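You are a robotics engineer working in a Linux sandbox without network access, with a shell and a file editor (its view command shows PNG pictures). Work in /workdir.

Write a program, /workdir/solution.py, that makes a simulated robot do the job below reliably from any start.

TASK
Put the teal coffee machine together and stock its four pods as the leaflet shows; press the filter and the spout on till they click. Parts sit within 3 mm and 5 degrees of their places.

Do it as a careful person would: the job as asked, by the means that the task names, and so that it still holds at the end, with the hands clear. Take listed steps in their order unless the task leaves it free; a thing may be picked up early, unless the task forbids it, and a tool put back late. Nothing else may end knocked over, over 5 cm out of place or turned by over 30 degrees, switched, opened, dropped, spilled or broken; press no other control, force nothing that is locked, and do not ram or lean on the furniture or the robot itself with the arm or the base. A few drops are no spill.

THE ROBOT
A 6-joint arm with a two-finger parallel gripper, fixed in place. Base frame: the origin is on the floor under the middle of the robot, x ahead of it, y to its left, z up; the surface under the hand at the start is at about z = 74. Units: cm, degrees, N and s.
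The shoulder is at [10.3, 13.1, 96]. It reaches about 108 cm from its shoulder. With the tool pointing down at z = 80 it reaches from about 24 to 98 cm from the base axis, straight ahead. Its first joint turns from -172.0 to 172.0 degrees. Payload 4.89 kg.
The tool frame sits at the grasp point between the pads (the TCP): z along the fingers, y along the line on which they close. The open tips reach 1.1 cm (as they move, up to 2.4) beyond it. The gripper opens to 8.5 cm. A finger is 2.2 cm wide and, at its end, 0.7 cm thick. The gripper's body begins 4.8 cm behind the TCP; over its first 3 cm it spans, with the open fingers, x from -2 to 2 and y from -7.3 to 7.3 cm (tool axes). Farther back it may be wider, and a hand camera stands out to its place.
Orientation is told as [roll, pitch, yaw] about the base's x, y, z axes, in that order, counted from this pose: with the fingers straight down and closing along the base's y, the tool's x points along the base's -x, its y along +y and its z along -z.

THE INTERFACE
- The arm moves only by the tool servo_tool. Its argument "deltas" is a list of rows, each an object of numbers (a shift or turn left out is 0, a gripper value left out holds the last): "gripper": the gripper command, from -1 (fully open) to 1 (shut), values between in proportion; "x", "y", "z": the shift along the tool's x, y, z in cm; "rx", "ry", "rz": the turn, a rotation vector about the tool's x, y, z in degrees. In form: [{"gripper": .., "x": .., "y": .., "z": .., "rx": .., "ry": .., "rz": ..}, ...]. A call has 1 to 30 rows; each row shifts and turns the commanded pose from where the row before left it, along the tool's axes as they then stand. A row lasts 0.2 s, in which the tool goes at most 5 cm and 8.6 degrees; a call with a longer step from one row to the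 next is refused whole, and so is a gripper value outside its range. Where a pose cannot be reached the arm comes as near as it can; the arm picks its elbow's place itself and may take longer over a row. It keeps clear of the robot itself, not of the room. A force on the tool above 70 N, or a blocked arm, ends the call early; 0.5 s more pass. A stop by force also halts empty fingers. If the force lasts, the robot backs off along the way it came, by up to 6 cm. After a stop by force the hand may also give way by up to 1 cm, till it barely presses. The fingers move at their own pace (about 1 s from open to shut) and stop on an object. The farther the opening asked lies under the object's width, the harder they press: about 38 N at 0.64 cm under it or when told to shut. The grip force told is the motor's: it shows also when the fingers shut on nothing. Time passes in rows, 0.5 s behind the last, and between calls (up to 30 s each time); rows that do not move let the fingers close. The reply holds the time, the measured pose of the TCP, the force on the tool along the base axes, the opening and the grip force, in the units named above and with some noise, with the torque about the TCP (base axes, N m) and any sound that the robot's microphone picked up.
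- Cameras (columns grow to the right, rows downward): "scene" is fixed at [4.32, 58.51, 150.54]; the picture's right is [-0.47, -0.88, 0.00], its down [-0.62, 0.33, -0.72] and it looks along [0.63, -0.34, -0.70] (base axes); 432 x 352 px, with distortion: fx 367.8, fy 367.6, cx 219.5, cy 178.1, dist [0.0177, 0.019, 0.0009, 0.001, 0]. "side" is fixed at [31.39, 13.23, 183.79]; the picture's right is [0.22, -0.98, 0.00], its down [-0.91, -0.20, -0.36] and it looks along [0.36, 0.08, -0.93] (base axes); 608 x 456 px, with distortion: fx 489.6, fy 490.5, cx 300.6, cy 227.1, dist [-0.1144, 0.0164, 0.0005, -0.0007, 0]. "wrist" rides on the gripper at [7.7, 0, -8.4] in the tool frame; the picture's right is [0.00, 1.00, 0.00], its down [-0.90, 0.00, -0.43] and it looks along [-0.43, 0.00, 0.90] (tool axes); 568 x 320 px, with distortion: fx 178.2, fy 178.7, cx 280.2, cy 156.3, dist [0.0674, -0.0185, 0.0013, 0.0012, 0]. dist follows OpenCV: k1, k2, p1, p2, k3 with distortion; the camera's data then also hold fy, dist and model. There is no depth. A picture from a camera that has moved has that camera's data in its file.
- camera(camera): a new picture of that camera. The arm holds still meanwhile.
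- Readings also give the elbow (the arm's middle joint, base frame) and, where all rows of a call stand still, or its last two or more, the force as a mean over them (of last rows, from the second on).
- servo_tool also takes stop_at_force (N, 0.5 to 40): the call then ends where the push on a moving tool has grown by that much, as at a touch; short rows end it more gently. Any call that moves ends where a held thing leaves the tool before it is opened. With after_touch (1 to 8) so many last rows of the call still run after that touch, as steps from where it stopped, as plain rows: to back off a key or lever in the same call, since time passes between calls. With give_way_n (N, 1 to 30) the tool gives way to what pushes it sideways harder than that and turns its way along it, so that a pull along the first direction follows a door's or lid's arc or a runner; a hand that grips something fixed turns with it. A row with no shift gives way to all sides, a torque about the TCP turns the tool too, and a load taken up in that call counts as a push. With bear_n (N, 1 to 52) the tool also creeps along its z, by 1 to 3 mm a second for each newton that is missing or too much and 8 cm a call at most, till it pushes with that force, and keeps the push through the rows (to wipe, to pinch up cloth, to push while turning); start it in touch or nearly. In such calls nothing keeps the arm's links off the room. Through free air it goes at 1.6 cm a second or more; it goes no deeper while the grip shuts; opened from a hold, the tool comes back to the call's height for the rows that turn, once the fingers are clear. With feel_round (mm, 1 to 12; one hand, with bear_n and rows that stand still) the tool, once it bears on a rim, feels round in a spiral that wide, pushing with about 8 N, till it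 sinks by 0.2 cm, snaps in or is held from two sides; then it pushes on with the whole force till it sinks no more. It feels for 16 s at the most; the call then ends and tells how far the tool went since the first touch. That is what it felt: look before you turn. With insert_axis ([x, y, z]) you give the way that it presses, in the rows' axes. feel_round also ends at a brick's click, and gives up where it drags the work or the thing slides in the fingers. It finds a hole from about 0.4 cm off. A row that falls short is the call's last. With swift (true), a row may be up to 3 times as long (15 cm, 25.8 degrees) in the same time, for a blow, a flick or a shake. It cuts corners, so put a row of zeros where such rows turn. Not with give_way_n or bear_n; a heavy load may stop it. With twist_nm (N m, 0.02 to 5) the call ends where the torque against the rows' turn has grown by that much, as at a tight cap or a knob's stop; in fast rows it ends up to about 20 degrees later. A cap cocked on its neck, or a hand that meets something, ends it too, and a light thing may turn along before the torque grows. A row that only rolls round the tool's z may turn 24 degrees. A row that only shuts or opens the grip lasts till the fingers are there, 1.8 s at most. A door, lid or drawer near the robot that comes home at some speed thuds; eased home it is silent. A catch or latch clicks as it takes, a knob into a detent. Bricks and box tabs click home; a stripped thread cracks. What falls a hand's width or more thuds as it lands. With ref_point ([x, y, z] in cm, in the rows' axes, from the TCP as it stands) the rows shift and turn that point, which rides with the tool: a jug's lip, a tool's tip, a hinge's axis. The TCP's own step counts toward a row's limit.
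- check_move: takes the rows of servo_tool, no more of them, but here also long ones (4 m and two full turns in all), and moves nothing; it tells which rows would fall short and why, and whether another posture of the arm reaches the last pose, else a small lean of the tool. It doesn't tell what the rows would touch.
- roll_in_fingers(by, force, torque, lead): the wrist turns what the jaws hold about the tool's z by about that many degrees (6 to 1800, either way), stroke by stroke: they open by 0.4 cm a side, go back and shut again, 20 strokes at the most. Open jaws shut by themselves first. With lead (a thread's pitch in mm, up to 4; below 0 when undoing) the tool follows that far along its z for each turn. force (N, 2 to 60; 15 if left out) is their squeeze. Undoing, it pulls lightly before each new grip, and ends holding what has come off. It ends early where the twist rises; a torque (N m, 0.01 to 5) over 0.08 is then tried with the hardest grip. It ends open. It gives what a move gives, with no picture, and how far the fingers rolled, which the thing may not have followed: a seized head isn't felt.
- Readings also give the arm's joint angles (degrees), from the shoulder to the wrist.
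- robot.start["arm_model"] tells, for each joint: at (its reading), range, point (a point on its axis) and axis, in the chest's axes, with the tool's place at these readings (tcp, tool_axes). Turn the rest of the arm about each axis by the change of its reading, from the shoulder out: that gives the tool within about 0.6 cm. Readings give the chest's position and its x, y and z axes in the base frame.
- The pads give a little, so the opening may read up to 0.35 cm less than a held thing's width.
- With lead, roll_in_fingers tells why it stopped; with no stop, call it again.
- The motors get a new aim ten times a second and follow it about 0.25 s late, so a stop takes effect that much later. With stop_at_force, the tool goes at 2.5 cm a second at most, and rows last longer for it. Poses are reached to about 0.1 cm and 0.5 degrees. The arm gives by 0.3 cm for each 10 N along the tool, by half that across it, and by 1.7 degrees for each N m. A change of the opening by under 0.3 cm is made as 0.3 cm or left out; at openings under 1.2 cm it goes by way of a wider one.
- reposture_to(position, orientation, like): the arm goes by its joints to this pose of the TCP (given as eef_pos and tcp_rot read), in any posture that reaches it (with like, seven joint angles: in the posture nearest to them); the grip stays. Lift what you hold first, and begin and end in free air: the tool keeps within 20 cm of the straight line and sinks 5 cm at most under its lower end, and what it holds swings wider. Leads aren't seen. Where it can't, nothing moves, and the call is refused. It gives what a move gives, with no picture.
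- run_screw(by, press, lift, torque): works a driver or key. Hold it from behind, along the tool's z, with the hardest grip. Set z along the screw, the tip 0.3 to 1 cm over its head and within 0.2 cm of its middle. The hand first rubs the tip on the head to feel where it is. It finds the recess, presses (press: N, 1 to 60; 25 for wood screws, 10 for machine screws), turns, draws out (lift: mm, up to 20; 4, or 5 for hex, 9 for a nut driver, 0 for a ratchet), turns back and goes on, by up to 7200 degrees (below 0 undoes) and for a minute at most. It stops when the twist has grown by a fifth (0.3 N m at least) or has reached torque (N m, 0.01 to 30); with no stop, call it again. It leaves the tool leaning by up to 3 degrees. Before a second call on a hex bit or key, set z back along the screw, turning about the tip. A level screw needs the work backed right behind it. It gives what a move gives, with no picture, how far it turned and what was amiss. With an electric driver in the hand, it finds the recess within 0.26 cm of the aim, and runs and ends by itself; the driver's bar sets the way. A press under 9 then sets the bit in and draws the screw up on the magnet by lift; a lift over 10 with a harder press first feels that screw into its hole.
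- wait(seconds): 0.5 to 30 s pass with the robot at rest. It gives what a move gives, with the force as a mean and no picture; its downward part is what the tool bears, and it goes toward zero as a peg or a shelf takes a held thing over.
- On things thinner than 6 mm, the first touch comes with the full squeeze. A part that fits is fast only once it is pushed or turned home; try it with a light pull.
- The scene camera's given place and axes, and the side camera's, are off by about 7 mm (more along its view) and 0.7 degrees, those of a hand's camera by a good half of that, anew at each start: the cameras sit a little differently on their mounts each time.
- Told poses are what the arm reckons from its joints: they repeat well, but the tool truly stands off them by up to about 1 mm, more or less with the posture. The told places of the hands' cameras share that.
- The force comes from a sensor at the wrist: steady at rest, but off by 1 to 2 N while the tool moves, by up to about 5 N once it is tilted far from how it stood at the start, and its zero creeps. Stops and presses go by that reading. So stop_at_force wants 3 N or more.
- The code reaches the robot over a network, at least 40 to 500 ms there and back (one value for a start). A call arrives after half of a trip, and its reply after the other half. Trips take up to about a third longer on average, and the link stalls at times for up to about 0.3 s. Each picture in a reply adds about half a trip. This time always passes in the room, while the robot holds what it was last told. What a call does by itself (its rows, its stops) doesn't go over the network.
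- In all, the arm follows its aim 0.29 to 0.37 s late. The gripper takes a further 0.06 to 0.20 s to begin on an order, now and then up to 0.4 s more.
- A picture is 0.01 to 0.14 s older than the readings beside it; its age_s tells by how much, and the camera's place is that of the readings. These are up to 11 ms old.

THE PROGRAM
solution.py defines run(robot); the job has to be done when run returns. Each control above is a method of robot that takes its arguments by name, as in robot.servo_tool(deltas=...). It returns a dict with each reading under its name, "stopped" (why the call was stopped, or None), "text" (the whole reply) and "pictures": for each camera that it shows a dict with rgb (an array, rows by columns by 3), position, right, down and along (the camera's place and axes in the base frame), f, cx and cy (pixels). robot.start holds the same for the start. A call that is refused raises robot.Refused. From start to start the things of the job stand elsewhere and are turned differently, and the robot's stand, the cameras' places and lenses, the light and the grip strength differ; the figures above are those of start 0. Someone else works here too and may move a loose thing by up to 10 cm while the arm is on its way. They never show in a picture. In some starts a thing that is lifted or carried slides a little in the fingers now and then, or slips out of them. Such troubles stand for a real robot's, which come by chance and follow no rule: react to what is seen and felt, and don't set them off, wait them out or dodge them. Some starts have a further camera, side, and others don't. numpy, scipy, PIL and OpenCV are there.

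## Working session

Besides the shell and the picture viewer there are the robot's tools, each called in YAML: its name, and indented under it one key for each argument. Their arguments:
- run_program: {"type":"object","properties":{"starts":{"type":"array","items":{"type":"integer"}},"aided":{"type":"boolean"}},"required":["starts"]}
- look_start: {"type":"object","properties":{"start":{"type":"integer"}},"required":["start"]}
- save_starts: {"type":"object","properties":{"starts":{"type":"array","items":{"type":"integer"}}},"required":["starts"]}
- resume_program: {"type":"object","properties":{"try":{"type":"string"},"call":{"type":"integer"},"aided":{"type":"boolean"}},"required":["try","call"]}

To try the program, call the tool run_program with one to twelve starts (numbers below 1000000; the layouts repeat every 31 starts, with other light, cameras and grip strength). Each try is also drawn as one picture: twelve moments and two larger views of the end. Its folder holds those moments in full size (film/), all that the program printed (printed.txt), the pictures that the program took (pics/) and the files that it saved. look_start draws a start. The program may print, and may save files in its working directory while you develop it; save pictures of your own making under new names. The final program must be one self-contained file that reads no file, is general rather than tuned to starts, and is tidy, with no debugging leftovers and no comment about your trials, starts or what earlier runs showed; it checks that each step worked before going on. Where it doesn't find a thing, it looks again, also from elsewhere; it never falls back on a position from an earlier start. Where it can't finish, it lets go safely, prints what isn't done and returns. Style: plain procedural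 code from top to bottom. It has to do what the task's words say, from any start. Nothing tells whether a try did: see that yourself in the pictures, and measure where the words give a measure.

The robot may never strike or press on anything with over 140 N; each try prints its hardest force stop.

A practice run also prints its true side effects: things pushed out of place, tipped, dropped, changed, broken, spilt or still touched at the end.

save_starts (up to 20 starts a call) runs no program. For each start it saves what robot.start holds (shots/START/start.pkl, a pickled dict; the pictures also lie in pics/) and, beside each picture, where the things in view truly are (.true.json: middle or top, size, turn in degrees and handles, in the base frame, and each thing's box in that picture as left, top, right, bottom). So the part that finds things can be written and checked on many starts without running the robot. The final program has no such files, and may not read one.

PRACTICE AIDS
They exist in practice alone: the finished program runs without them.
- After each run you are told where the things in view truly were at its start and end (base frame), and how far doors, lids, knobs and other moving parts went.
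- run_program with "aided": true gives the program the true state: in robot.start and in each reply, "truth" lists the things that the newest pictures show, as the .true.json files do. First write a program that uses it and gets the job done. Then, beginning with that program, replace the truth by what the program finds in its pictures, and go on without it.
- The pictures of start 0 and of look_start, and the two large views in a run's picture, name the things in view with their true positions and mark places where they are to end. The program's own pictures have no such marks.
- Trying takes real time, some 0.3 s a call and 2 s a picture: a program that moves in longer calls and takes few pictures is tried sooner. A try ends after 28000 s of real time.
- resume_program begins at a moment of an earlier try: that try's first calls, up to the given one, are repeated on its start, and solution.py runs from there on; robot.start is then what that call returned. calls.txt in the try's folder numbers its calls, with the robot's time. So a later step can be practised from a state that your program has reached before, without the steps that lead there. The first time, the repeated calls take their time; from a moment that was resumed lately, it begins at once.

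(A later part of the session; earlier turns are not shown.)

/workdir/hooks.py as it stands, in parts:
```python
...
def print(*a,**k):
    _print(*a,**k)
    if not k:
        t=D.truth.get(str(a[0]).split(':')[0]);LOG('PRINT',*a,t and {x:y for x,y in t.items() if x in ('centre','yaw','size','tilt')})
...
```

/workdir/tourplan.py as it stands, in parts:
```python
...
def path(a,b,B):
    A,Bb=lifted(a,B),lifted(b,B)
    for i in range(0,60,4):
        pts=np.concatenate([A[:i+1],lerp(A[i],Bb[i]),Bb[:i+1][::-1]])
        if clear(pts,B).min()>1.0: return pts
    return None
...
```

View /workdir/runs/026_start443/film.png

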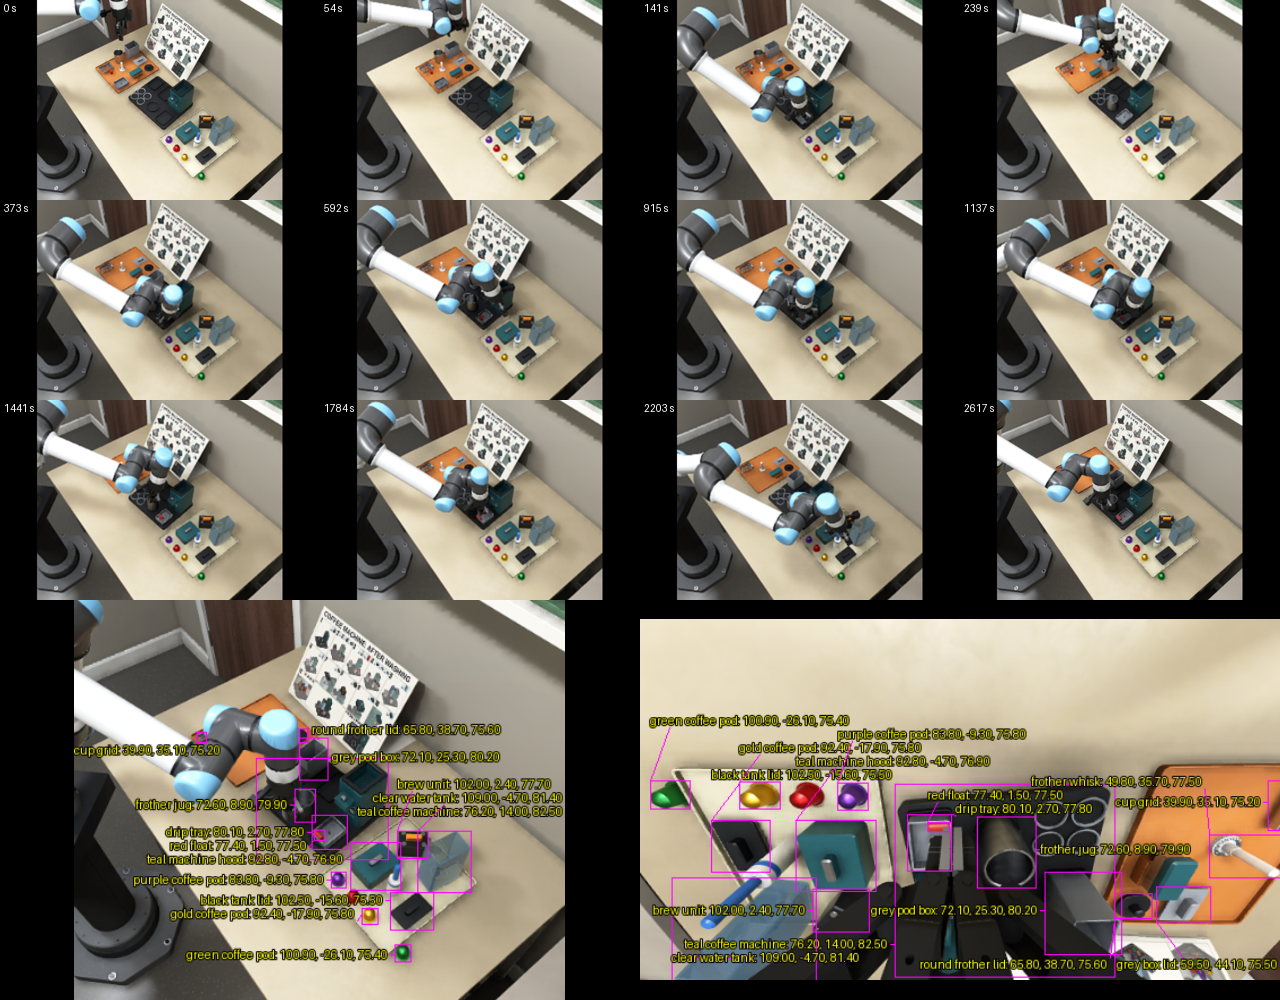

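```bash
cd /workdir && ls runs/026_start443 | head; ls runs/026_start443/pics | head -80 | tr '\n' ' '; sed -n 95,175p runs/026_start443/calls.txt | cut -c1-260
```

```text
calls.txt
film
film.png
pics
printed.txt
solution.py
000_scene.json 000_scene.png 000_side.json 000_side.png 000_wrist.json 000_wrist.png 004_wrist.json 004_wrist.png 006_wrist.json 006_wrist.png 009_wrist.json 009_wrist.png 012_wrist.json 012_wrist.png 015_wrist.json 015_wrist.png 018_wrist.json 018_wrist.png 021_wrist.json 021_wrist.png 024_wrist.json 024_wrist.png 026_wrist.json 026_wrist.png 029_wrist.json 029_wrist.png 031_wrist.json 031_wrist.png 034_wrist.json 034_wrist.png 036_wrist.json 036_wrist.png 039_wrist.json 039_wrist.png 041_wrist.json 041_wrist.png 044_wrist.json 044_wrist.png 048_wrist.json 048_wrist.png 053_wrist.json 053_wrist.png 060_wrist.json 060_wrist.png 066_wrist.json 066_wrist.png 070_wrist.json 070_wrist.png 072_wrist.json 072_wrist.png 076_wrist.json 076_wrist.png 081_wrist.json 081_wrist.png 086_wrist.json 086_wrist.png 090_wrist.json 090_wrist.png 094_wrist.json 094_wrist.png 097_wrist.json 097_wrist.png 099_wrist.json 099_wrist.png 103_wrist.json 103_wrist.png 107_wrist.json 107_wrist.png 112_wrist.json 112_wrist.png 118_wrist.json 118_wrist.png 120_wrist.json 120_wrist.png 123_wrist.json 123_wrist.png 127_wrist.json 127_wrist.png 132_wrist.json 132_wrist.png 95 262.5 s camera
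96 266.7 s servo_tool
97 267.0 s camera
98 269.8 s servo_tool
99 277.0 s servo_tool
100 279.0 s servo_tool
101 279.3 s camera
102 280.9 s servo_tool
103 283.9 s servo_tool
104 285.7 s servo_tool
105 286.0 s camera
106 288.6 s servo_tool
107 297.1 s servo_tool
108 298.9 s servo_tool
109 305.3 s servo_tool
110 305.6 s camera
111 307.8 s servo_tool
112 311.8 s servo_tool
113 316.0 s servo_tool
114 317.6 s servo_tool
115 320.6 s servo_tool
116 320.9 s camera
117 328.4 s servo_tool
118 328.7 s camera
119 332.0 s servo_tool
120 335.1 s servo_tool
121 335.4 s camera
122 339.4 s servo_tool
123 339.8 s camera
124 346.1 s servo_tool
125 346.4 s camera
126 348.6 s servo_tool
127 352.8 s servo_tool
128 353.1 s camera
129 360.2 s servo_tool
130 360.6 s camera
131 368.8 s servo_tool
132 372.8 s servo_tool
133 373.1 s camera
134 380.3 s servo_tool
135 380.6 s camera
136 386.0 s servo_tool
137 386.3 s camera
138 394.6 s servo_tool
139 394.9 s camera
140 402.4 s servo_tool
141 405.6 s servo_tool
142 405.9 s camera
143 411.6 s servo_tool
144 412.0 s camera
145 418.2 s servo_tool
146 418.5 s camera
147 425.4 s servo_tool
148 431.4 s servo_tool
149 435.6 s servo_tool
150 441.2 s servo_tool
151 443.8 s servo_tool
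152 446.8 s servo_tool
153 450.3 s servo_tool
154 450.6 s camera
155 454.9 s servo_tool
156 455.2 s camera
157 460.0 s servo_tool
158 460.3 s camera
159 462.9 s servo_tool
160 465.8 s servo_tool
161 466.1 s camera
162 471.0 s servo_tool
163 471.4 s camera
164 476.7 s servo_tool
165 477.0 s camera
166 482.9 s servo_tool
167 483.2 s camera
168 490.7 s servo_tool
169 492.5 s servo_tool
170 492.8 s camera
171 497.4 s servo_tool
172 497.7 s camera
173 502.5 s servo_tool
174 502.8 s camera
175 508.9 s servo_tool
```

```bash
cd /workdir && cat > e90.py <<'EOF'
import sys,glob,cv2,numpy as np,os
run=sys.argv[1]; a,b=int(sys.argv[2]),int(sys.argv[3])
fs=[f for f in sorted(glob.glob(f'runs/{run}/pics/*_wrist.png')) if a<=int(os.path.basename(f).split('_')[0])<=b]
ims=[]
for f in fs[:12]:
    im=cv2.imread(f); h,w=im.shape[:2]
    c=im[h//4:h, w//2-150:w//2+150] if len(sys.argv)<5 else im
    c=cv2.resize(c,(450,360) if len(sys.argv)<5 else (568,320),interpolation=cv2.INTER_CUBIC)
    cv2.putText(c,os.path.basename(f)[:4],(5,20),0,0.7,(0,255,255),2); ims.append(c)
while len(ims)%3: ims.append(ims[0]*0)
cv2.imwrite('v/a.png',np.vstack([np.hstack(ims[i:i+3]) for i in range(0,len(ims),3)]))
print(fs)
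EOF
python3 e90.py 026_start443 103 150; sed -n 1,10p runs/026_start443/calls.txt; cat src/60_plan.py
```

```text
['runs/026_start443/pics/103_wrist.png', 'runs/026_start443/pics/107_wrist.png', 'runs/026_start443/pics/112_wrist.png', 'runs/026_start443/pics/118_wrist.png', 'runs/026_start443/pics/120_wrist.png', 'runs/026_start443/pics/123_wrist.png', 'runs/026_start443/pics/127_wrist.png', 'runs/026_start443/pics/132_wrist.png', 'runs/026_start443/pics/138_wrist.png', 'runs/026_start443/pics/145_wrist.png', 'runs/026_start443/pics/147_wrist.png']
1 1.5 s servo_tool
2 7.1 s servo_tool
3 7.4 s camera
4 11.6 s servo_tool
5 11.9 s camera
6 16.1 s servo_tool
7 16.4 s camera
8 23.3 s servo_tool
9 23.6 s camera
10 29.1 s servo_tool

# ---------------------------------------------------------------- choosing a grasp

PAD = 1.1           # half the width of a finger pad


def variants(name, T):
    """The poses that a part's symmetry makes alike.  A round part gets one with a level x axis."""
    turns = MODELS[name].turns
    roll = np.degrees(np.arctan2(-T[2, 0], T[2, 1])) if turns == ROUND and abs(T[2, 2]) < 0.95 else 0.0
    return T @ pose(rotation=turn(Z, roll)) @ spins(turns)


def flat_face(solid, across):
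    """Points in a block's middle plane over which its face towards across is flat."""
    axes = [np.linspace(-h, h, 1 + 2 * int(h / step + 0.5)) if not a and h > 0 else [0]
            for h, step, a in zip(solid.half - 0.08, (0.25, 0.25, 0.1), across)]
    points = solid.centre + np.stack(np.meshgrid(*axes), -1).reshape(-1, 3)
    return points[distance_to(solid, points + across * solid.half) < 0.004]


def pad_places(face, across, tilts):
    """Ways to lay a pad on a face: its tip, the direction it points, and the points it covers."""
    for tilt in tilts:
        inward = turn(across, tilt) @ -(X if across[2] else Z)
        sideways = np.cross(across, inward)
        aside, ahead = face @ sideways, face @ inward
        for offset in 0.6 * np.arange(-12, 13) + aside.mean():
            under = np.abs(aside - offset) < PAD - 0.25
            for depth in (0.7, 1.0, 1.4, 1.9, 2.5) if under.any() else ():
                tip = ahead[under].min() + depth
                yield offset * sideways + tip * inward, inward, face[under & (ahead < tip - 0.15)]


def skewed(tools, degrees):
    """Tool poses turned about the upright through the middle of their pads."""
    middle = tools[..., :3, 3] + tools[..., :3, 2]
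    return pose(middle) @ pose(rotation=turn(Z, degrees)) @ pose(-middle) @ tools


def own_room(thing, tools, width, opening):
    """The room between the part and the open hand, where the tips will be once it shuts."""
    balls = hand_balls(round(opening, 1))
    centres = apply(tools, balls[:, :3] + (tip_depth(width) - tip_depth(opening)) * Z)
    return gap_to(thing.blocks, np.eye(4), centres, balls[:, 3])


@lru_cache(None)
def grasps_of(name):
    """The grasps of a part, in groups of one width: tool poses in the part's frame, and costs."""
    thing, groups = MODELS[name], []
    for solid, across, penalty in thing.holds:
        width = round(2 * solid.half @ across, 2)
        if width > WIDEST - 0.45:
            continue
        lopsided = thing.turns == 1 or solid.centre[:2].any()
        tilts = np.arange(-172.5 if lopsided else 0, 181, 7.5)
        tools, costs = [], []
        for tip, inward, patch in pad_places(flat_face(solid, across), across,
                                             [0] if across[2] and thing.turns == ROUND else tilts):
            middle = patch.mean(0)
            spread = length(patch - middle).mean()
            lever = length((middle - thing.balance) * [1, 1, 0.1])
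            if name == 'spout':     # it would swivel if pressed on beside its hole
                lever = 2.5 * length((middle - SPOUT_HOLE)[:2])
            for y in (across, -across) if spread > 0.17 else ():
                tools.append(pose(tip - tip_depth(width) * inward + across * (solid.centre @ across),
                                  np.c_[np.cross(y, inward), y, inward]))
                costs.append(0.6 / spread + 0.35 * lever + penalty + 3 * (width > 7) + 10 * (width > 7.7))
        tools, costs = np.array(tools), np.array(costs)
        clean = own_room(thing, tools, width, width) > -0.22
        tools, costs = tools[clean], costs[clean]
        for skew in (0, 7, -7, 14, -14, 20, -20) if name == 'tank' and not penalty else (0,):
            opening = min(width + 1.8 + abs(skew) / 10, WIDEST)
            room = own_room(thing, skewed(tools, skew), width, opening)
            total = costs + 2 * (0.4 - room).clip(0) + abs(skew) / 3
            groups.append(SimpleNamespace(width=width, opening=opening, skew=skew,
                                          tools=tools[room > 0.2], costs=total[room > 0.2]))
    return groups


@lru_cache(None)
def landings(name):
    """Poses on a surface at z = 0 from which a part settles safely when it is let go.

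    Their costs favour those that leave it upright, then those from which it has little to tip."""
    thing, poses, costs = MODELS[name], [], []
    axes = turn(Z, np.arange(0, 360, 45)) @ X
    for rest in resting_poses(name)[:-1 if name == 'spout' else None]:
        corners = apply(rest, thing.corners) - apply(rest, thing.balance)
        rolls = thing.turns == ROUND and abs(rest[2, 2]) < 0.9
        frail = (corners[:, 2].min() < -0.75 * thing.radius or rolls) and rest[2, 2] < 0.9
        alike = [rest] if abs(rest[2, 2]) > 0.999 else variants(name, rest)[::1 + thing.turns // ROUND]
        for lean, axis in [(0, X)] + [(lean, axis) for lean in range(10, 70, 10) for axis in axes]:
            lifts = -(turn(axis, np.arange(0, lean + 16, 5.0))[:, 2] @ corners.T).min(1)
            if lean == 0 or (np.diff(lifts) > 0).all():
                leaning = pose(rotation=turn(axis, lean))
                middle = apply(leaning @ rest, thing.centre)
                low = apply(leaning @ rest, thing.corners)[:, 2].min()
                poses += list(shifted(leaning, -np.r_[middle[:2], low]) @ alike)
                costs += [(tilt_of(rest) / 28) ** 2 + lean / 8 + 8 * frail] * len(alike)
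    return np.array(poses), np.array(costs)


def landing_costs(name, grasps, opening):
    """The cost of each landing for each grasp; infinite where the hand would meet the table."""
    poses, costs = landings(name)
    balls, table = hand_balls(round(opening, 1)), []
    for T, cost in zip(poses, costs):
        upward = (T @ grasps)[:, 2]
        lowest = (upward[:, :3] @ balls[:, :3].T - balls[:, 3]).min(1) + upward[:, 3]
        table.append(np.where((lowest > 0.25) & (upward[:, 2] < -0.3), cost + 5 * (1 + upward[:, 2]), np.inf))
    return np.transpose(table)


def posture_cost(tools):
    """How awkward the arm stands at tool poses; infinite where it can't take them."""
    joints, able = joints_for(tools)
    q = np.degrees(joints)
    cost = ((1 + tools[..., 2, 2]) * 4 + np.hypot(tools[..., 0, 2], tools[..., 1, 2])
            + (25 - q[..., 2]).clip(0) / 12 + (np.abs(q[..., 5]) - 135).clip(0) / 20
            + (np.abs(q[..., 4] - 90) - 45).clip(0) / 15)
    return np.where(able, cost, np.inf)


def crowding(w, name, stops, opening, cost):
    """Add to cost for tight room at each of the stops; infinite where there is none."""
    gaps = np.where(np.isfinite(cost), 9.0, -9.0)
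    for tools in stops:
        alive = gaps > 0.15
        gaps[alive] = np.minimum(gaps[alive], clearance(w, tools[alive], opening, ignore=[name]))
    return np.where(gaps > 0.15, cost + 2.5 * (1.2 - gaps).clip(0) ** 2, np.inf)


def finger_tips(tools, group):
    return apply(tools, [(0, side * group.opening / 2, tip_depth(group.width)) for side in (-1, 1)])


def plan_move(w, name, direct):
    """The best grasp that takes a part to its seat (direct) or else to a landing; None if none."""
    thing, rise = MODELS[name], STEPS[name].depth + 1.2
    starts = variants(name, w.where[name])
    places = STEPS[name].place @ spins(thing.turns)
    best = SimpleNamespace(cost=np.inf)
    for group in grasps_of(name):
        if group.costs.min() > best.cost:
            continue
        picks = skewed(starts @ group.tools[:, None], group.skew)
        pick_cost = posture_cost(picks)
        for tool, tips in w.balked:
            apart = length(finger_tips(picks, group)[..., None, :] - tips).min((-1, -2))
            pick_cost += 2 * (apart < 2) + 3 * (apart < 2) * (angle_between(picks, tool) < 25)
        puts = w.where['machine'] @ places @ group.tools[:, None]
        release = min(group.width + 1, WIDEST)
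        put_cost = posture_cost(puts) if direct else landing_costs(name, group.tools, release)
        bound = group.costs + pick_cost.min(1) + put_cost.min(1)
        for batch in np.array_split(np.argsort(bound), 1 + pick_cost.size // 250):
            batch = batch[bound[batch] < best.cost]
            if not len(batch):
                break
            closing = tip_depth(group.width) - tip_depth(group.opening)
            a = crowding(w, name, [picks[batch] @ pose(k * Z) for k in (closing, -2, -4.5)],
                         group.opening, pick_cost[batch])
            if group.skew:
                turned = (picks[batch] @ inverse(group.tools[batch, None])).reshape(-1, 4, 4)
                room = room_for(w, apply(turned, thing.skin.at), 0.0, [name])
                a[room.reshape(a.shape) < 0.3] = np.inf
            total = group.costs[batch, None] + a.min(1, keepdims=True) + put_cost[batch]
            chosen = picks[batch, a.argmin(1), None]
            if direct:
                wrist_roll = (joints_for(chosen)[0] - joints_for(puts[batch])[0])[..., 5]
                total += np.abs(wrist_roll) / 3
                stops = [shifted(puts[batch], k * Z) for k in (0, rise / 2, rise, rise + 3)]
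                total = crowding(w, name, stops, release - 0.2, total)
            i, j = np.unravel_index(total.argmin(), total.shape)
            if total[i, j] < best.cost:
                best = SimpleNamespace(cost=total[i, j], group=group, grasp=group.tools[batch[i]],
                                       pick=chosen[i, 0], place=places[j] if direct else None)
    return best if np.isfinite(best.cost) else None


def bare_spots(w, name, shun=None):
    """A few spots within easy reach where pictures show a bare surface with room for the part."""
    size = MODELS[name].radius
    spots = table_spots(w, 2, size + 4)
    room = room_for(w, (spots + 2 * Z)[:, None], size + 4, [name])
    cost = (np.abs(length((spots - SHOULDER)[:, :2]) - 60).clip(8) / 2 - room
            + length(spots - w.where.get(name, w.tool)[:3, 3]) / 8)
    if shun is not None:
        cost += (size + 16 - length(spots - shun)).clip(0)
    centre = spots[cost.argmin()]
    views = look_round(w, centre, 30, [85, 70, 70])
    if not views:
        raise Trouble('no bare spot can be seen')
    for view in views if w.held else ():
        corners = project(w, view, apply(view.load[name], MODELS[name].corners))[0].astype(np.int32)
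        view.free = cv2.fillConvexPoly(view.free.astype(np.uint8), cv2.convexHull(corners), 0) > 0
    images, trusts = flat_pictures(w, views, level_grid(centre, 90, 0.3, TABLE))
    rough = 0.5 * (1 - trusts.sum(0))
    for image, trust in zip(images, trusts):
        edges = np.abs(edge_field(cv2.GaussianBlur(image, (0, 0), 0.7)))
        rough += trust * (12 * (edges - 0.4).clip(0) + ~has_colour(image, 'table'))
    steps = np.arange(-45, 46) * 0.3
    cone = (size + 3.5 - np.hypot(steps, steps[:, None])).clip(0)
    rough = cv2.filter2D(np.pad(rough, 1, constant_values=1), -1, cone / cone.sum(),
                         borderType=cv2.BORDER_REPLICATE)
    x, y = (np.rint((spots - centre)[:, :2] / 0.3).astype(int) + 91).clip(0, 182).T
    return spots[np.argsort(cost + 150 * rough[y, x])[:4]]
```

View /workdir/v/a.png

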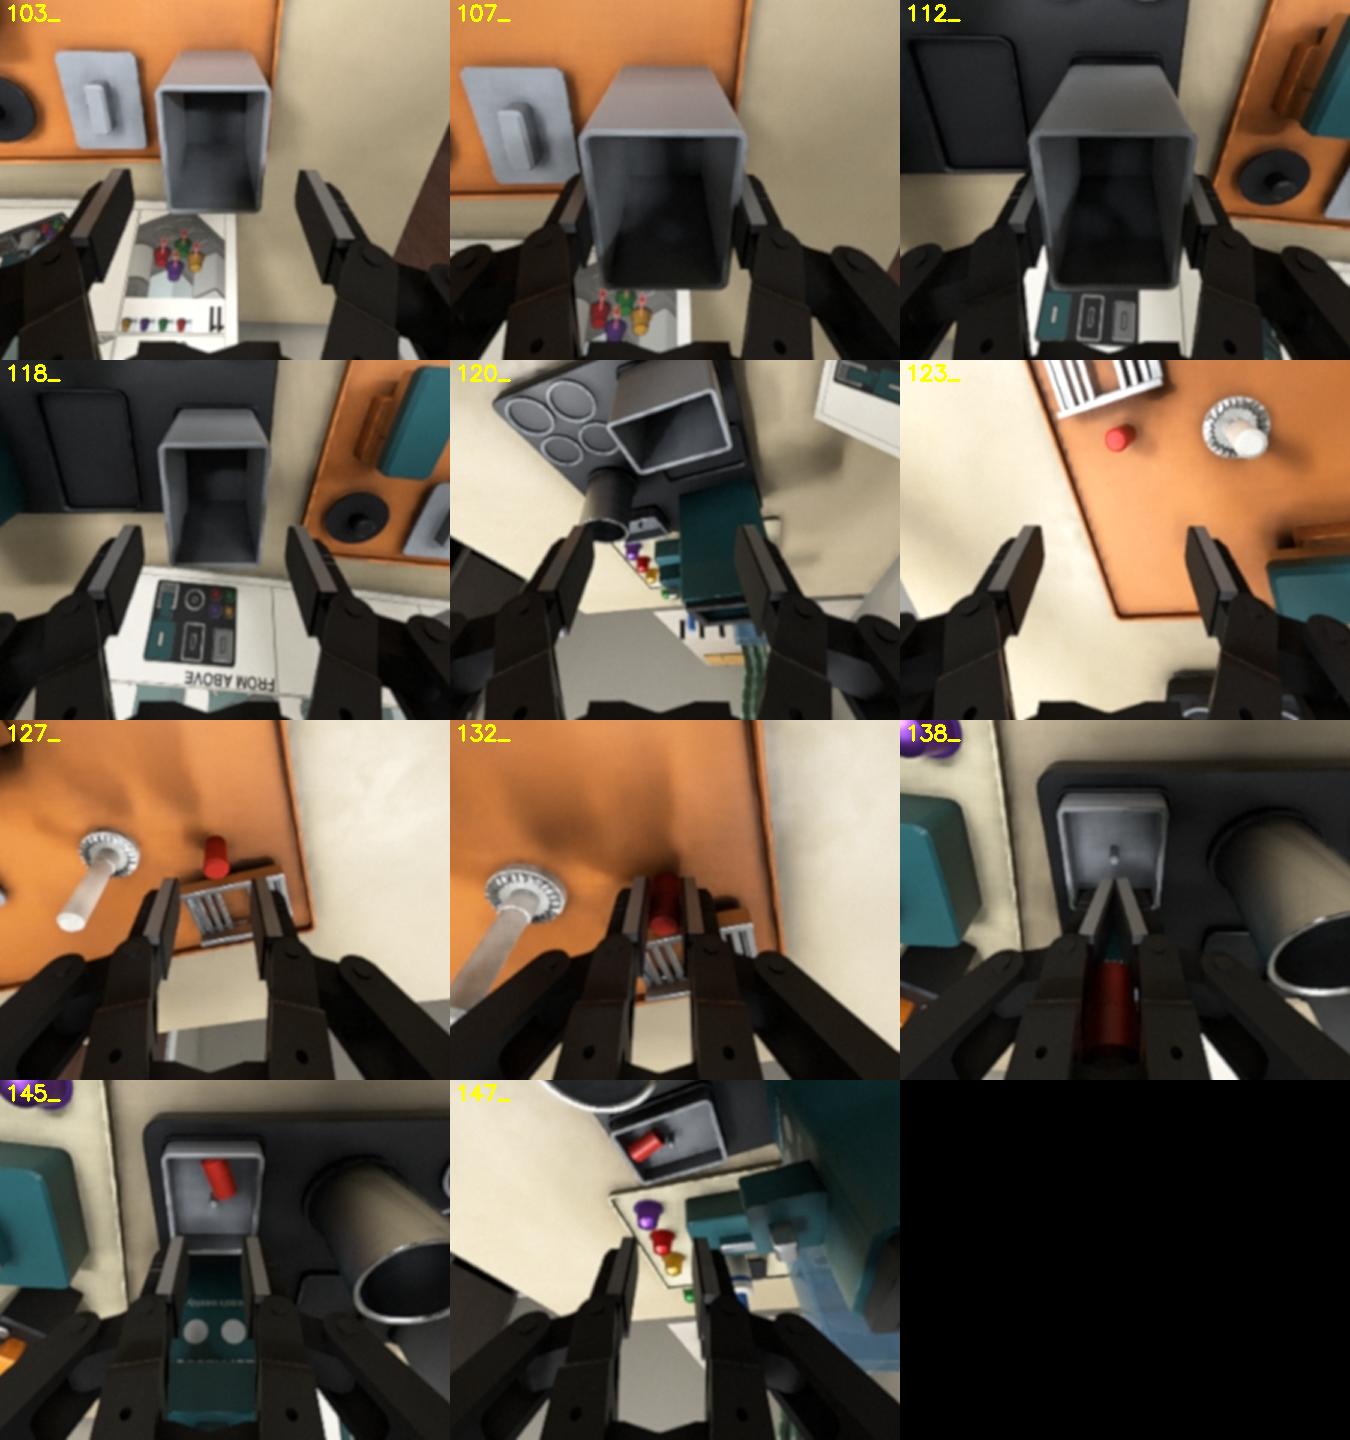

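```bash
cd /workdir && cat hooks.py; grep -h -E "hold" runs/025_start426/log.txt | head -8 | cut -c1-200
```

```text
# ---- dev hooks
import os,sys,time,pickle,traceback
np.set_printoptions(suppress=True,linewidth=220,precision=2)
NAMES={'teal coffee machine':'machine','drip tray':'drip tray','red float':'float','cup grid':'cup grid','grey pod box':'pod box','grey box lid':'box lid','frother jug':'jug','frother whisk':'whisk','round frother lid':'round lid','clear water tank':'tank','black tank lid':'tank lid','brew unit':'brew unit','teal machine hood':'hood','gold coffee pod':'gold pod','purple coffee pod':'purple pod','green coffee pod':'green pod'}
D=SimpleNamespace(f=None,calls=0,pics=0,truth={},w=None,t0=time.time(),cpu=0,depth=0)
def LOG(*a):
    if D.f is None: D.f=open('log.txt','w')
    print(f'[{D.calls}]',*a,file=D.f,flush=True)
class Spy:
    def __init__(s,r): s.r=r;s.start=r.start;s.Refused=r.Refused
    def __getattr__(s,k):
        f=getattr(s.r,k)
        def g(**a):
            D.calls+=1;r=f(**a)
            if r.get('truth'):
                t=r['truth'];t=t['things'] if isinstance(t,dict) else t
                D.truth={NAMES.get(x['name'],x['name']):x for x in t}
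            o={x:y for x,y in a.items() if x!='deltas'}
            if k!='camera':
                txt=[l for l in r['text'].split('\n') if not l.split(':')[0].strip() in ('clock','eef_pos','tcp_rot','force','moment','gripper_width','finger_force','joint angles','elbow','chest position','chest axes','mean force',"joints allow a turn about the tool's z of")]
                txt=[l.replace('the force on the tool changed by as much as was asked','FORCE').split('; the commanded')[0] for l in txt]
                h=''
                if D.w and D.w.held:
                    T=pose(r['eef_pos'],Rotation.from_euler('xyz',r['tcp_rot'],degrees=True).as_matrix()@DOWNWARD)@D.w.held.pose
                    h=apply(inverse(D.w.where['machine']@STEPS[D.w.held.name].place),T[:3,3])
                if 'heard' in r['text'] and not D.depth: D.depth=1;LOG('KEYS',list(r))
                if r['stopped'] or 'bear_n' in o or txt: LOG('   ',len(a.get('deltas',[])),*[f'{x[:7]}={y}' for x,y in o.items() if x!='insert_axis'],'F',r['force'],'M',r['moment'],'w',r['gripper_width'],'at',h,'|',' '.join(txt)[:400])
            return r
        return g
def terr(name,T):
    t=D.truth.get(name)
    if not t or tilt_of(T)>20: return ''
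    c=apply(T,MODELS[name].centre)
    y=(np.degrees(np.arctan2(T[1,0],T[0,0]))-t['yaw']+90)%180-90
    return f"err {c-t['centre']}"+(f' yaw {y:.1f}' if MODELS[name].turns<3 else '')
_look=look
def look(w):
    v=_look(w);v.id=D.calls;D.w=w
    d=dict(vars(v));d['image']=cv2.imencode('.png',v.image.clip(0,255).round().astype(np.uint8))[1];d['free']=cv2.imencode('.png',v.free.astype(np.uint8))[1]
    d['truth']=D.truth
    pickle.dump((d,w.mount,dict(w.where),dict(w.seated),w.width),open(f'view{v.id:03d}.pkl','wb'));return v
def wrap(n,after=None,before=None):
    f=globals()[n]
    def g(*a,**k):
        s=before(*a,**k) if before else None
        r=f(*a,**k)
        if after: after(r,s,*a,**k)
        return r
    globals()[n]=g
def snap(w,name):
    d={k:v for k,v in vars(w).items() if k not in ('robot','reply')};d['held']=w.held and vars(w.held)
    pickle.dump(d,open(f'state{D.calls:03d}.pkl','wb'));LOG('=====',name,'clock',w.reply['clock'],'real',round(time.time()-D.t0))
wrap('install',before=snap)
wrap('survey',lambda r,s,w:LOG('survey',{n:terr(n,T) for n,T in list(w.where.items())[:3]}))
wrap('search',lambda r,s,w,n,*a,**k:LOG('  search ->',n,bool(r),w.where.get(n,np.eye(4))[:3,3],'tilt',tilt_of(w.where.get(n,np.eye(4))).round(),r and np.round(likeness(w,r,n,w.where[n]),2)),lambda w,n,near,**k:LOG('  search',n,near,k))
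wrap('confirm',lambda r,s,w,n,v:LOG('  confirm',r,np.round(likeness(w,v[-1:],n,w.where[n]),2),'moved',w.where[n][:3,3]-s[:3,3],'z',w.where[n][2,3].round(2),terr(n,w.where[n])),lambda w,n,v:w.where[n])
wrap('study',lambda r,s,w,n:LOG('  study',np.round(likeness(w,r,n,w.where[n]),2),'dark',round(markings(w,r,n,w.where[n]),2),'up',w.where[n][2,:],'turned',angle_between(s,w.where[n]).round()),lambda w,n:w.where[n])
wrap('plan_move',lambda p,s,w,n,**k:LOG('  plan',k,p and f'cost {p.cost:.1f} width {p.group.width} skew {p.group.skew} tcp {p.grasp[:3,3]} pick tilt {180-tilt_of(p.pick):.0f} put tilt {p.place is not None and round(180-tilt_of(p.place@p.grasp))} cpu {time.process_time()-s:.1f}'),lambda *a,**k:time.process_time())
wrap('pick_up',lambda r,s,w,n,p,v:LOG('  picked w',w.width,'held-plan',step_between(np.eye(4),w.held.pose@p.grasp),terr(n,w.tool@w.held.pose)))
wrap('check_hold',lambda r,s,w,v:LOG('  hold',step_between(np.eye(4),w.held.pose@inverse(s)),np.round(likeness(w,[v],w.held.name,v.tool@w.held.pose),2),'w',w.width,terr(w.held.name,w.tool@w.held.pose)),lambda w,v:w.held.pose)
wrap('follow_machine',lambda r,s,w,v:LOG('  machine',r,step_between(s,w.where['machine']),np.round(likeness(w,v[-1:],'machine',w.where['machine']),2),terr('machine',w.where['machine'])),lambda w,v:w.where['machine'])
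def _lg(w):
    e=step_between(w.where['machine']@STEPS[w.held.name].place,w.tool@w.held.pose);LOG('  let go at',e[:3],'tilt',tilt_of(w.tool@w.held.pose).round(1),'F',w.reply['force'])
wrap('let_go',before=_lg)
wrap('drag_out',lambda r,s,w,n:LOG('  dragged',n,w.where[n][:3,3]-s[:3,3],D.truth.get(n)),lambda w,n:w.where[n])
def _sr(r,s,w,n,place):
    t,m=D.truth.get(n),D.truth.get('machine');e=''
    if t: e=apply(inverse(w.where['machine']@STEPS[n].place),t['centre'])-MODELS[n].centre
    LOG('  sits',r,'seen',step_between(w.where['machine']@place,w.where[n]),'TRUE off seat',e)
wrap('sits_right',_sr)
_run=run;_survey=survey;_print=print
def print(*a,**k):
    _print(*a,**k)
    if not k:
        t=D.truth.get(str(a[0]).split(':')[0]);LOG('PRINT',*a,t and {x:y for x,y in t.items() if x in ('centre','yaw','size','tilt')})
def run(robot):
    global survey,note_reply
    if os.path.exists('/workdir/subset.txt'):
        sets=[l.strip().split(',') for l in open('/workdir/subset.txt') if l.strip()]
        keep=sets[int(os.getcwd().split('start')[-1])//31%len(sets)]
        _sv=survey
        def survey(w):
            _sv(w)
            for n in list(STEPS):
                if n not in keep: del STEPS[n]
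    if os.path.exists('/workdir/resume.pkl'):
        d=pickle.load(open('/workdir/resume.pkl','rb'))
        def survey(w): vars(w).update(d);w.held=d['held'] and SimpleNamespace(**d['held'])
        robot.start['pictures']={'wrist':dict(position=[0,0,0],right=X,down=Y,along=Z)}
    try: _run(Spy(robot))
    except Exception: LOG(traceback.format_exc());_print('CRASH')
    LOG('END',D.w and list(D.w.seated),'real',round(time.time()-D.t0),'cpu',round(time.process_time()))
_lo=look_over
def look_over(w):
    global likeness
    _l=likeness;S={}
    def likeness(w,v,n,T):
        r=_l(w,v,n,T);S.setdefault(n,round(float(r[0]),2));return r
    _lo(w);likeness=_l;LOG('  look_over',S)
wrap('wedged_sighting',lambda r,s,w,v,n,c:LOG('  wedged',n,[(round(float(m),2),apply(T,MODELS[n].centre).round(1).tolist(),int(tilt_of(T))) for m,_,T in r],'cpu',round(time.process_time()-s)),lambda *a:time.process_time())
[45]   hold [ 0.02 -0.01  0.01  0.03 -0.12  0.06] [  0.67 550.09] w 5.8 err [-0.02 -0.01 -0.07] yaw 0.6
[67]   hold [ 0.07 -0.01 -0.17  0.07 -0.79 -0.01] [  0.71 383.67] w 5.76 err [ 0.04 -0.01  0.05]
[70]   hold [ 0.06  0.01 -0.06 -0.04  0.48  0.  ] [  0.69 377.9 ] w 5.76 err [0.05 0.09 0.05]
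[90]   hold [-0.01 -0.   -0.01  0.06 -0.01 -0.05] [  0.76 462.86] w 5.6 err [ 0.05  0.05 -0.06] yaw -0.4
[113]   hold [-0.01  0.   -0.01 -0.   -0.01 -0.  ] [ 0.7  26.67] w 1.6 err [ 0.09 -0.03  0.02]
[134]   hold [ 0.03  0.01  0.01 -0.01  0.13  0.  ] [  0.6  168.89] w 1.28 err [ 0.04  0.   -0.  ]
[157]   hold [-0.32 -0.01 -0.18  0.    0.98  0.03] [   0.64 1255.59] w 5.8 err [ 0.    0.11 -0.04] yaw -0.4
[161]   hold [ 0.01  0.    0.   -0.01 -0.09  0.01] [   0.67 1241.51] w 5.8 err [-0.02  0.06 -0.01] yaw -0.4
```

```bash
cd /workdir && cat dev.py; cat src/50_vision.py
```

```text
import pickle,sys,time,glob,json,os
sys.path.insert(0,'/workdir')
from build import source
exec(compile(source(),'prog','exec'))
from mont import mont
import util
NAMES={'teal coffee machine':'machine','drip tray':'drip tray','red float':'float','cup grid':'cup grid','grey pod box':'pod box','grey box lid':'box lid','frother jug':'jug','frother whisk':'whisk','round frother lid':'round lid','clear water tank':'tank','black tank lid':'tank lid','brew unit':'brew unit','teal machine hood':'hood','gold coffee pod':'gold pod','purple coffee pod':'purple pod','green coffee pod':'green pod'}
def true_where(s):
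    return {NAMES[k]:pose([*t['centre'][:2],t['foot_top_z'][0]],turn(Z,t['yaw'])) for k,t in util.truth(s%31).items()}
def load_views(path):
    mount,log=pickle.load(open(path,'rb'))
    w=SimpleNamespace(mount=mount,mount_doubt=.5,where={},held=None,floor=TABLE+TRAY,seated={},hint={})
    V=[]
    for p,w.tool,w.width in log: V.append(view_from(w,p))
    w.aim=w.tool
    return w,V
def rgb(v,mask=True):
    im=v.image.clip(0,255).astype(np.uint8).copy()
    if mask:
        c,_=cv2.findContours(v.free.astype(np.uint8),cv2.RETR_LIST,cv2.CHAIN_APPROX_NONE);cv2.drawContours(im,c,-1,(0,255,0),1)
    return im
def shot_view(s,c):
    p=util.load_pic(f'/workdir/shots/{s}/pics/000_{c}')
    T=pose(p['position'],Rotation.from_matrix(np.array([p['right'],p['down'],p['along']]).T).as_matrix())
    w=SimpleNamespace(mount=np.eye(4),tool=T,width=8.5,mount_doubt=.5,where={},held=None,floor=TABLE+TRAY,seated={},hint={})
    if c=='wrist':
        w.mount=pose([7.68,0,-8.46],np.array([[0,1,0],[-.9028,0,-.4301],[-.4301,0,.9028]]).T);w.tool=T@inverse(w.mount)
        return w,view_from(w,p)
    w.mount=pose([0,0,100]);w.tool=T@inverse(w.mount)
    return w,view_from(w,p)
SHOTS=sorted(int(os.path.basename(d)) for d in glob.glob('/workdir/shots/*'))
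def draw(w,v,where,im=None,scale=1,col=(255,255,0)):
    im=cv2.resize(rgb(v,False),None,fx=scale,fy=scale,interpolation=cv2.INTER_CUBIC) if im is None else im
    for n,T in where.items():
        p=edge_profiles(w,v,n,T,1)
        if p is None: continue
        for u in (project(w,v,p.points)[0]+.5)*scale-.5: cv2.circle(im,tuple(int(q*16) for q in u),9,col,-1,cv2.LINE_AA,4)
    return im
def yaw_of(T): return np.degrees(np.arctan2(T[1,0],T[0,0]))
np.set_printoptions(suppress=True,linewidth=220,precision=2)
def crop(w,v,p,cm=7,px=220,gamma=.75,where=None):
    u=project(w,v,np.array([p]))[0][0];size=cm*v.lens[0,0]/apply(inverse(v.tool@w.mount),p)[2];k=px/2/size
    A=np.array([[k,0,px/2-k*u[0]],[0,k,px/2-k*u[1]]],float)
    im=cv2.warpAffine((255*(v.image.clip(0,255)/255)**gamma).astype(np.uint8),A,(px,px),flags=cv2.INTER_CUBIC)
    for n,T in (where or {}).items():
        e=edge_profiles(w,v,n,T,1)
        if e:
            for q in project(w,v,e.points)[0]@A[:,:2].T+A[:,2]: cv2.circle(im,tuple(int(a*16) for a in q),10,(255,255,0),-1,cv2.LINE_AA,4)
    return im
def lv(run,k):
    d,mount,where,seated,width=pickle.load(open(f'/workdir/runs/{run}/view{k:03d}.pkl','rb'))
    d['image']=cv2.imdecode(d['image'],1).astype(np.float32);d['free']=cv2.imdecode(d['free'],0).astype(bool)
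    v=SimpleNamespace(**d)
    w=SimpleNamespace(mount=mount,mount_doubt=.2,where=where,seated=seated,mistaken={},dropped=0,wall=16,balked=[],held=None,floor=TABLE+TRAY,hint={},width=width,tool=v.tool,aim=v.tool)
    return w,v
def vids(run): return sorted(int(os.path.basename(f)[4:-4]) for f in glob.glob(f'/workdir/runs/{run}/view*.pkl'))
def lstate(run,k):
    w=SimpleNamespace(**pickle.load(open(f'/workdir/runs/{run}/state{k:03d}.pkl','rb')))
    if w.held: w.held=SimpleNamespace(**w.held)
    w.wall=getattr(w,"wall",16);w.dropped=getattr(w,"dropped",0)
    return w

# ---------------------------------------------------------------- seeing the things

COLOURS = {   # ranges of hue (degrees, from -30), saturation and value
    'black': (-30, 330, 0, 1, 0, 0.36), 'grey': (-30, 330, 0, 0.27, 0.14, 0.8),
    'white': (-30, 330, 0, 0.44, 0.34, 1), 'red': (-30, 14, 0.45, 1, 0.2, 1),
    'orange': (14, 40, 0.5, 1, 0.15, 1), 'gold': (31, 60, 0.42, 1, 0.25, 1),
    'green': (80, 155, 0.3, 1, 0.12, 1), 'teal': (145, 210, 0.17, 1, 0.05, 0.7),
    'clear': (110, 235, 0.04, 0.65, 0.2, 1), 'blue': (200, 240, 0.35, 1, 0.15, 1),
    'purple': (250, 320, 0.25, 1, 0.12, 1), 'slate': (-30, 330, 0, 0.45, 0.04, 0.62),
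    'table': (10, 70, 0.06, 0.9, 0.36, 1)}


def has_colour(rgb, colour):
    """Which pixels have a named colour."""
    hue, saturation, value = cv2.split(cv2.cvtColor(rgb.clip(0, 255) / 255, cv2.COLOR_RGB2HSV))
    channels = ((hue + 30) % 360 - 30, saturation, value)
    limits = COLOURS[colour]
    return np.all([(c >= low) & (c <= high)
                   for c, low, high in zip(channels, limits[::2], limits[1::2])], 0)


def unhidden(w, view, name, T, points):
    """Pixels of a thing's points, and which of them the view shows."""
    pixels, shown = project(w, view, points)
    shown[shown] = ~hidden(eye_of(w, view), points[shown], {**w.where, **view.load, name: T})
    return pixels, shown


def skin_in(w, view, name, T):
    """Pixels of the points on a thing's faces, and which of them show and face the camera."""
    skin = MODELS[name].skin
    points = apply(T, skin.at)
    pixels, shown = unhidden(w, view, name, T, points)
    return pixels, shown & ((unit(eye_of(w, view) - points) @ T[:3, :3] * skin.normal).sum(1) > 0.4)


def edge_profiles(w, view, name, T, reach):
    """The picture's contrast across each visible piece of a thing's outline, in half pixels."""
    edges, camera = MODELS[name].edges, view.tool @ w.mount
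    sight = apply(inverse(T), camera[:3, 3]) - edges.at
    chosen = np.nonzero((sight * edges.first).sum(1) * (sight * edges.second).sum(1) < 0)[0]
    points = apply(T, edges.at[chosen])
    pixels, shown = unhidden(w, view, name, T, points)
    chosen, points, pixels = chosen[shown], points[shown], pixels[shown]
    if len(chosen) < 4:
        return None
    tangent = project(w, view, points + 0.1 * edges.along[chosen] @ T[:3, :3].T)[0] - pixels
    weight = np.minimum(10 * length(tangent) * edges.length[chosen], 4)
    tangent = unit(tangent)
    normal = tangent[:, ::-1] * [1, -1]
    local = apply(inverse(camera), points)
    slope = np.c_[normal, -(normal * local[:, :2]).sum(1) / local[:, 2]] * view.lens[0, 0] / local[:, 2:]
    across = np.arange(-reach - 0.5, reach + 0.6, 0.5)[:, None] * normal[:, None] + pixels[:, None]
    strips = [cv2.remap(view.image, (across + k * tangent[:, None]).astype(np.float32), None,
                        cv2.INTER_CUBIC, borderMode=cv2.BORDER_REPLICATE) for k in (-1, 0, 1)]
    strip = sum(strips) / 3
    contrast = length(strip[:, 2:] - strip[:, :-2])
    lengthwise = length(strips[2] - strips[0])[:, 1:-1] / 2
    crest = contrast / (maximum_filter1d(contrast, 7, axis=1) + 1e-6)
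    return SimpleNamespace(points=points, slope=slope @ camera[:3, :3].T, weight=weight, contrast=contrast,
                           ridge=crest ** 3 * ((contrast - lengthwise - 1) / (contrast + 4)).clip(0))


def outline_in(w, views, name, T, reach):
    """The edge profiles of all views together, or None where none shows the thing."""
    parts = [vars(p) for p in (edge_profiles(w, view, name, T, reach) for view in views) if p]
    return parts and SimpleNamespace(**{k: np.concatenate([p[k] for p in parts]) for k in parts[0]})


def nearest_edges(seen):
    """For each profile, how many pixels off its edge lies and how far it is to be trusted."""
    offsets = (np.arange(seen.ridge.shape[1]) - seen.ridge.shape[1] // 2) / 2
    peak = (seen.ridge * np.exp(-offsets ** 2 / 8))[:, 1:-1].argmax(1) + 1
    rows = np.arange(len(peak))
    a, b, c = [seen.contrast[rows, peak + k] for k in (-1, 0, 1)]
    offset = offsets[peak] + 0.25 * np.clip((c - a) / np.maximum(2 * b - a - c, 1e-3), -2, 2)
    return offset, seen.weight * seen.ridge[rows, peak] / (1 + (offset / 0.8) ** 2)


def levers(seen, centre):
    """Pixels by which each edge moves for a cm of shift and a degree of turn about a centre."""
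    return np.c_[seen.slope, np.radians(np.cross(seen.points - centre, seen.slope))]


def refine(w, views, name, T, spread, frame=np.eye(3), pivot=None):
    """Fit a thing's outline to the views.  spread: the doubt in shift and turn along frame."""
    pivot = MODELS[name].centre if pivot is None else pivot
    scale = np.kron(np.eye(2), frame) * np.asarray(spread, float)
    seen = outline_in(w, views, name, T, 1)
    if not seen:
        return T
    reach = int(np.clip(2.5 * length(levers(seen, apply(T, pivot)) @ scale).max(), 3, 30))
    seen = outline_in(w, views, name, T, reach)
    effect = (2 * levers(seen, apply(T, pivot)) @ scale).astype(np.float32)
    random, best = np.random.default_rng(0), np.zeros(6)
    for width in (1.2, 0.5, 0.2):
        ridge = gaussian_filter1d(seen.ridge, 0.5 + 0.15 * reach * width, axis=1)
        trials = best + width * random.normal(size=(500, 6)) * (np.arange(500) > 0)[:, None]
        columns = (effect @ trials.T + 2 * reach + 0.5).astype(int).clip(0, 4 * reach)
        votes = seen.weight @ np.take_along_axis(ridge, columns, 1) / seen.weight.sum()
        best = trials[(votes - 0.003 * (trials ** 2).sum(1)).argmax()]
    for _ in range(3):
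        fitted = nudged(T, scale @ best, pivot)
        seen = outline_in(w, views, name, fitted, 3)
        if not seen:
            return T
        offset, trust = nearest_edges(seen)
        effect = levers(seen, apply(fitted, pivot)) @ scale
        weighted = 0.25 * effect.T * trust
        best = best + np.linalg.solve(weighted @ effect + np.eye(6), weighted @ offset - best)
    return nudged(T, scale @ best, pivot)


def likeness(w, views, name, T):
    """How well the views bear out a thing at a pose: 0 to 1, and how many pixels of outline show."""
    seen = outline_in(w, views, name, T, 3)
    if not seen:
        return 0.0, 0.0
    edges = np.average(seen.ridge[:, 5:8].max(1), weights=seen.weight)
    skin, right, visible = MODELS[name].skin, [np.ones(1)], 1
    for view in views:
        pixels, shown = skin_in(w, view, name, T)
        visible += shown.sum()
        for colour in set(skin.colour[shown]) & set(COLOURS) - {'clear'}:
            rgb = sample(view.image, pixels[None, shown & (skin.colour == colour)])
            right.append(has_colour(rgb, colour)[0])
    right = np.concatenate(right)
    wrong = max(0.7 - right.mean(), 0) * min(2.5 * len(right) / visible, 1)
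    return edges * (1 - wrong), seen.weight.sum()


@lru_cache(None)
def resting_poses(name):
    """The ways a thing can rest on a level surface at z = 0, the most upright first."""
    thing = MODELS[name]
    if name == 'leaflet':
        return [LEAFLET_LEAN]
    hull = ConvexHull(thing.corners)
    found = []
    for plane in sorted(np.unique(hull.equations.round(4), axis=0).tolist(), key=lambda p: p[2]):
        down = unit(plane[:3])
        T = pose(-plane[3] * Z - swing(down, -Z) @ thing.centre * [1, 1, 0], swing(down, -Z))
        corners = apply(T, thing.corners)
        feet = corners[corners[:, 2] < 0.06, :2] - apply(T, thing.balance)[:2]
        steady = ConvexHull(feet, qhull_options='QJ').equations[:, 2].max() < -0.05
        alike = [(spins(thing.turns)[:, :3, :3] @ -other[2, :3] @ down).max() > 0.97 for other in found]
        if steady and not any(alike):
            found.append(T)
    return found + [pose(STAND * Z)] * (name == 'spout')


def usual_poses(name):
    """The ways a thing rests if it hasn't been dropped."""
    return resting_poses(name)[:None if name in TOPPLY else 1]


def wedged_poses(name):
    """A thing at all leans, and at all heights at which it could be caught on others."""
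    thing, poses = MODELS[name], []
    for tilt in range(0, 181, 20):
        count = max(1, round(18 * np.sin(np.radians(tilt)) / thing.turns))
        for lean in turn(X, tilt) @ turn(Z, np.arange(count) * 360 / thing.turns / count):
            poses += [pose(z * Z - lean @ thing.centre, lean) for z in np.arange(1.2, 22, 1.2)]
    return poses


def top_view(name, T):
    """Edge points with their heading, and coloured points, of a thing seen from above."""
    thing = MODELS[name]
    edges, skin, up = thing.edges, thing.skin, T[2, :3]
    first, second = edges.first @ up, edges.second @ up
    rim = (np.maximum(first, second) > 0.15) & (np.minimum(first, second) <= 0.15)
    rim &= (np.abs(edges.along @ up) < 0.9) & ~hidden(500 * Z, apply(T, edges.at), {name: T})
    total = np.cumsum(edges.length * rim)
    count = int(min(10 + 12 * thing.radius, 200))
    chosen = np.searchsorted(total, (np.arange(count) + 0.5) * total[-1] / count)
    along = edges.along[chosen] @ T[:3, :3].T
    top = (skin.normal @ up > 0.4) & np.isin(skin.colour, list(COLOURS))
    top = np.nonzero(top & ~hidden(500 * Z, apply(T, skin.at), {name: T}))[0]
    alike = [top[skin.colour[top] == colour] for colour in set(skin.colour[top])]
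    patches = [(apply(T, skin.at[group[::len(group) // 16 + 1]]), skin.colour[group[0]]) for group in alike]
    return apply(T, edges.at[chosen]), np.degrees(np.arctan2(along[:, 1], along[:, 0])), patches


def level_grid(centre, half, cell, height):
    """Points on a level square round centre."""
    steps = np.arange(-half, half + 1) * cell
    return np.stack(np.broadcast_arrays(centre[0] + steps, centre[1] + steps[:, None], height), -1)


def flat_pictures(w, views, grid):
    """The views laid on a level grid, each with the trust due to its cells."""
    images, trusts = [], []
    for view in views:
        pixels, shown = project(w, view, grid)
        sight = eye_of(w, view) - grid
        images.append(sample(view.image, pixels))
        trusts.append(shown * sight[..., 2].clip(0) ** 4 / length(sight) ** 6)
    trusts = np.array(trusts, np.float32)
    return images, trusts / (trusts.sum(0) + 1e-9)


def edge_field(image):
    """Edge strength and direction as complex numbers whose angle is twice the edge's heading."""
    gx, gy = cv2.Sobel(image, -1, 1, 0, scale=1 / 8), cv2.Sobel(image, -1, 0, 1, scale=1 / 8)
    field = (gy * gy - gx * gx).sum(-1) - 2j * (gx * gy).sum(-1)
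    return field / (np.abs(field) + 8 * np.sqrt(np.abs(field)) + 16)


def candidates(w, views, names, centre, radius, ways, floor):
    """Likely poses of things lying in these ways round centre: (score, name, pose), best first."""
    size = max(MODELS[name].radius for name in names)
    cell = max(0.3, size / 30)
    inner, border = int(radius / cell), int(1.5 * size / cell) + 2
    others = {name: T for name, T in w.where.items() if name not in (*names, 'leaflet') and names[0] in STEPS}

    def grid(k):
        return level_grid(centre, inner + border, cell, floor + 2 * cell * k)

    @lru_cache(None)
    def level(k):
        flats = list(zip(*flat_pictures(w, views, grid(k))))
        field = sum(edge_field(image) * t for image, t in flats).astype(np.complex64)
        return [(np.uint8(image), np.float16(t)) for image, t in flats], field

    @lru_cache(None)
    def layer(k, cue):
        flats, field = level(k)
        if cue == 'uncovered':
            return ~hidden(np.r_[centre[:2], 900], grid(k).reshape(-1, 3), others).reshape(field.shape)
        if cue in COLOURS:
            return sum(has_colour(np.float32(image), cue) * np.float32(t) for image, t in flats)
        facing = (field * np.exp(-2j * np.radians(15 * cue))).real.astype(np.float32)
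        return cv2.GaussianBlur(facing, (0, 0), 0.6)

    def mean_over(points, cues):
        total = np.zeros((2 * inner + 1, 2 * inner + 1), np.float32)
        for (x, y, k), cue in zip(np.rint(points / [cell, cell, 2 * cell]).astype(int).tolist(), cues):
            total += layer(k, cue)[border + y:border + y + len(total), border + x:border + x + len(total)]
        return total / len(points)

    found = []
    for name in names:
        thing = MODELS[name]
        for rest in ways(name):
            points, headings, patches = top_view(name, rest)
            body = apply(rest, 0.8 * thing.skin.solid[::14] + 0.2 * thing.centre)
            period = 360 / thing.turns if abs(rest[2, 2]) > 0.999 else 360
            yaws = np.arange(0, period, 15 if period == 15 else min(130 * cell / thing.radius, 15))
            scores = []
            for yaw, spin in zip(yaws, turn(Z, yaws)):
                score = mean_over(points @ spin.T, (np.rint((headings + yaw) / 15).astype(int) % 12).tolist())
                score *= mean_over(body @ spin.T, ['uncovered'] * len(body)) ** 6
                for spots, colour in patches:
                    share = mean_over(spots @ spin.T, [colour] * len(spots))
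                    score *= (0.1 + 0.9 * share) ** (0.75 / len(patches))
                scores.append(score)
            score, best_yaw = np.max(scores, 0), yaws[np.argmax(scores, 0)]
            score *= 0.55 if rest[2, 2] < 0.9 or ways is wedged_poses else 1
            for _ in range(3):
                y, x = np.unravel_index(score.argmax(), score.shape)
                at = [centre[0] + (x - inner) * cell, centre[1] + (y - inner) * cell, floor]
                found.append((score[y, x], name, pose(at, turn(Z, best_yaw[y, x])) @ rest))
                cv2.circle(score, (int(x), int(y)), 6, -1, -1)
    return sorted(found, key=lambda item: -item[0])
```

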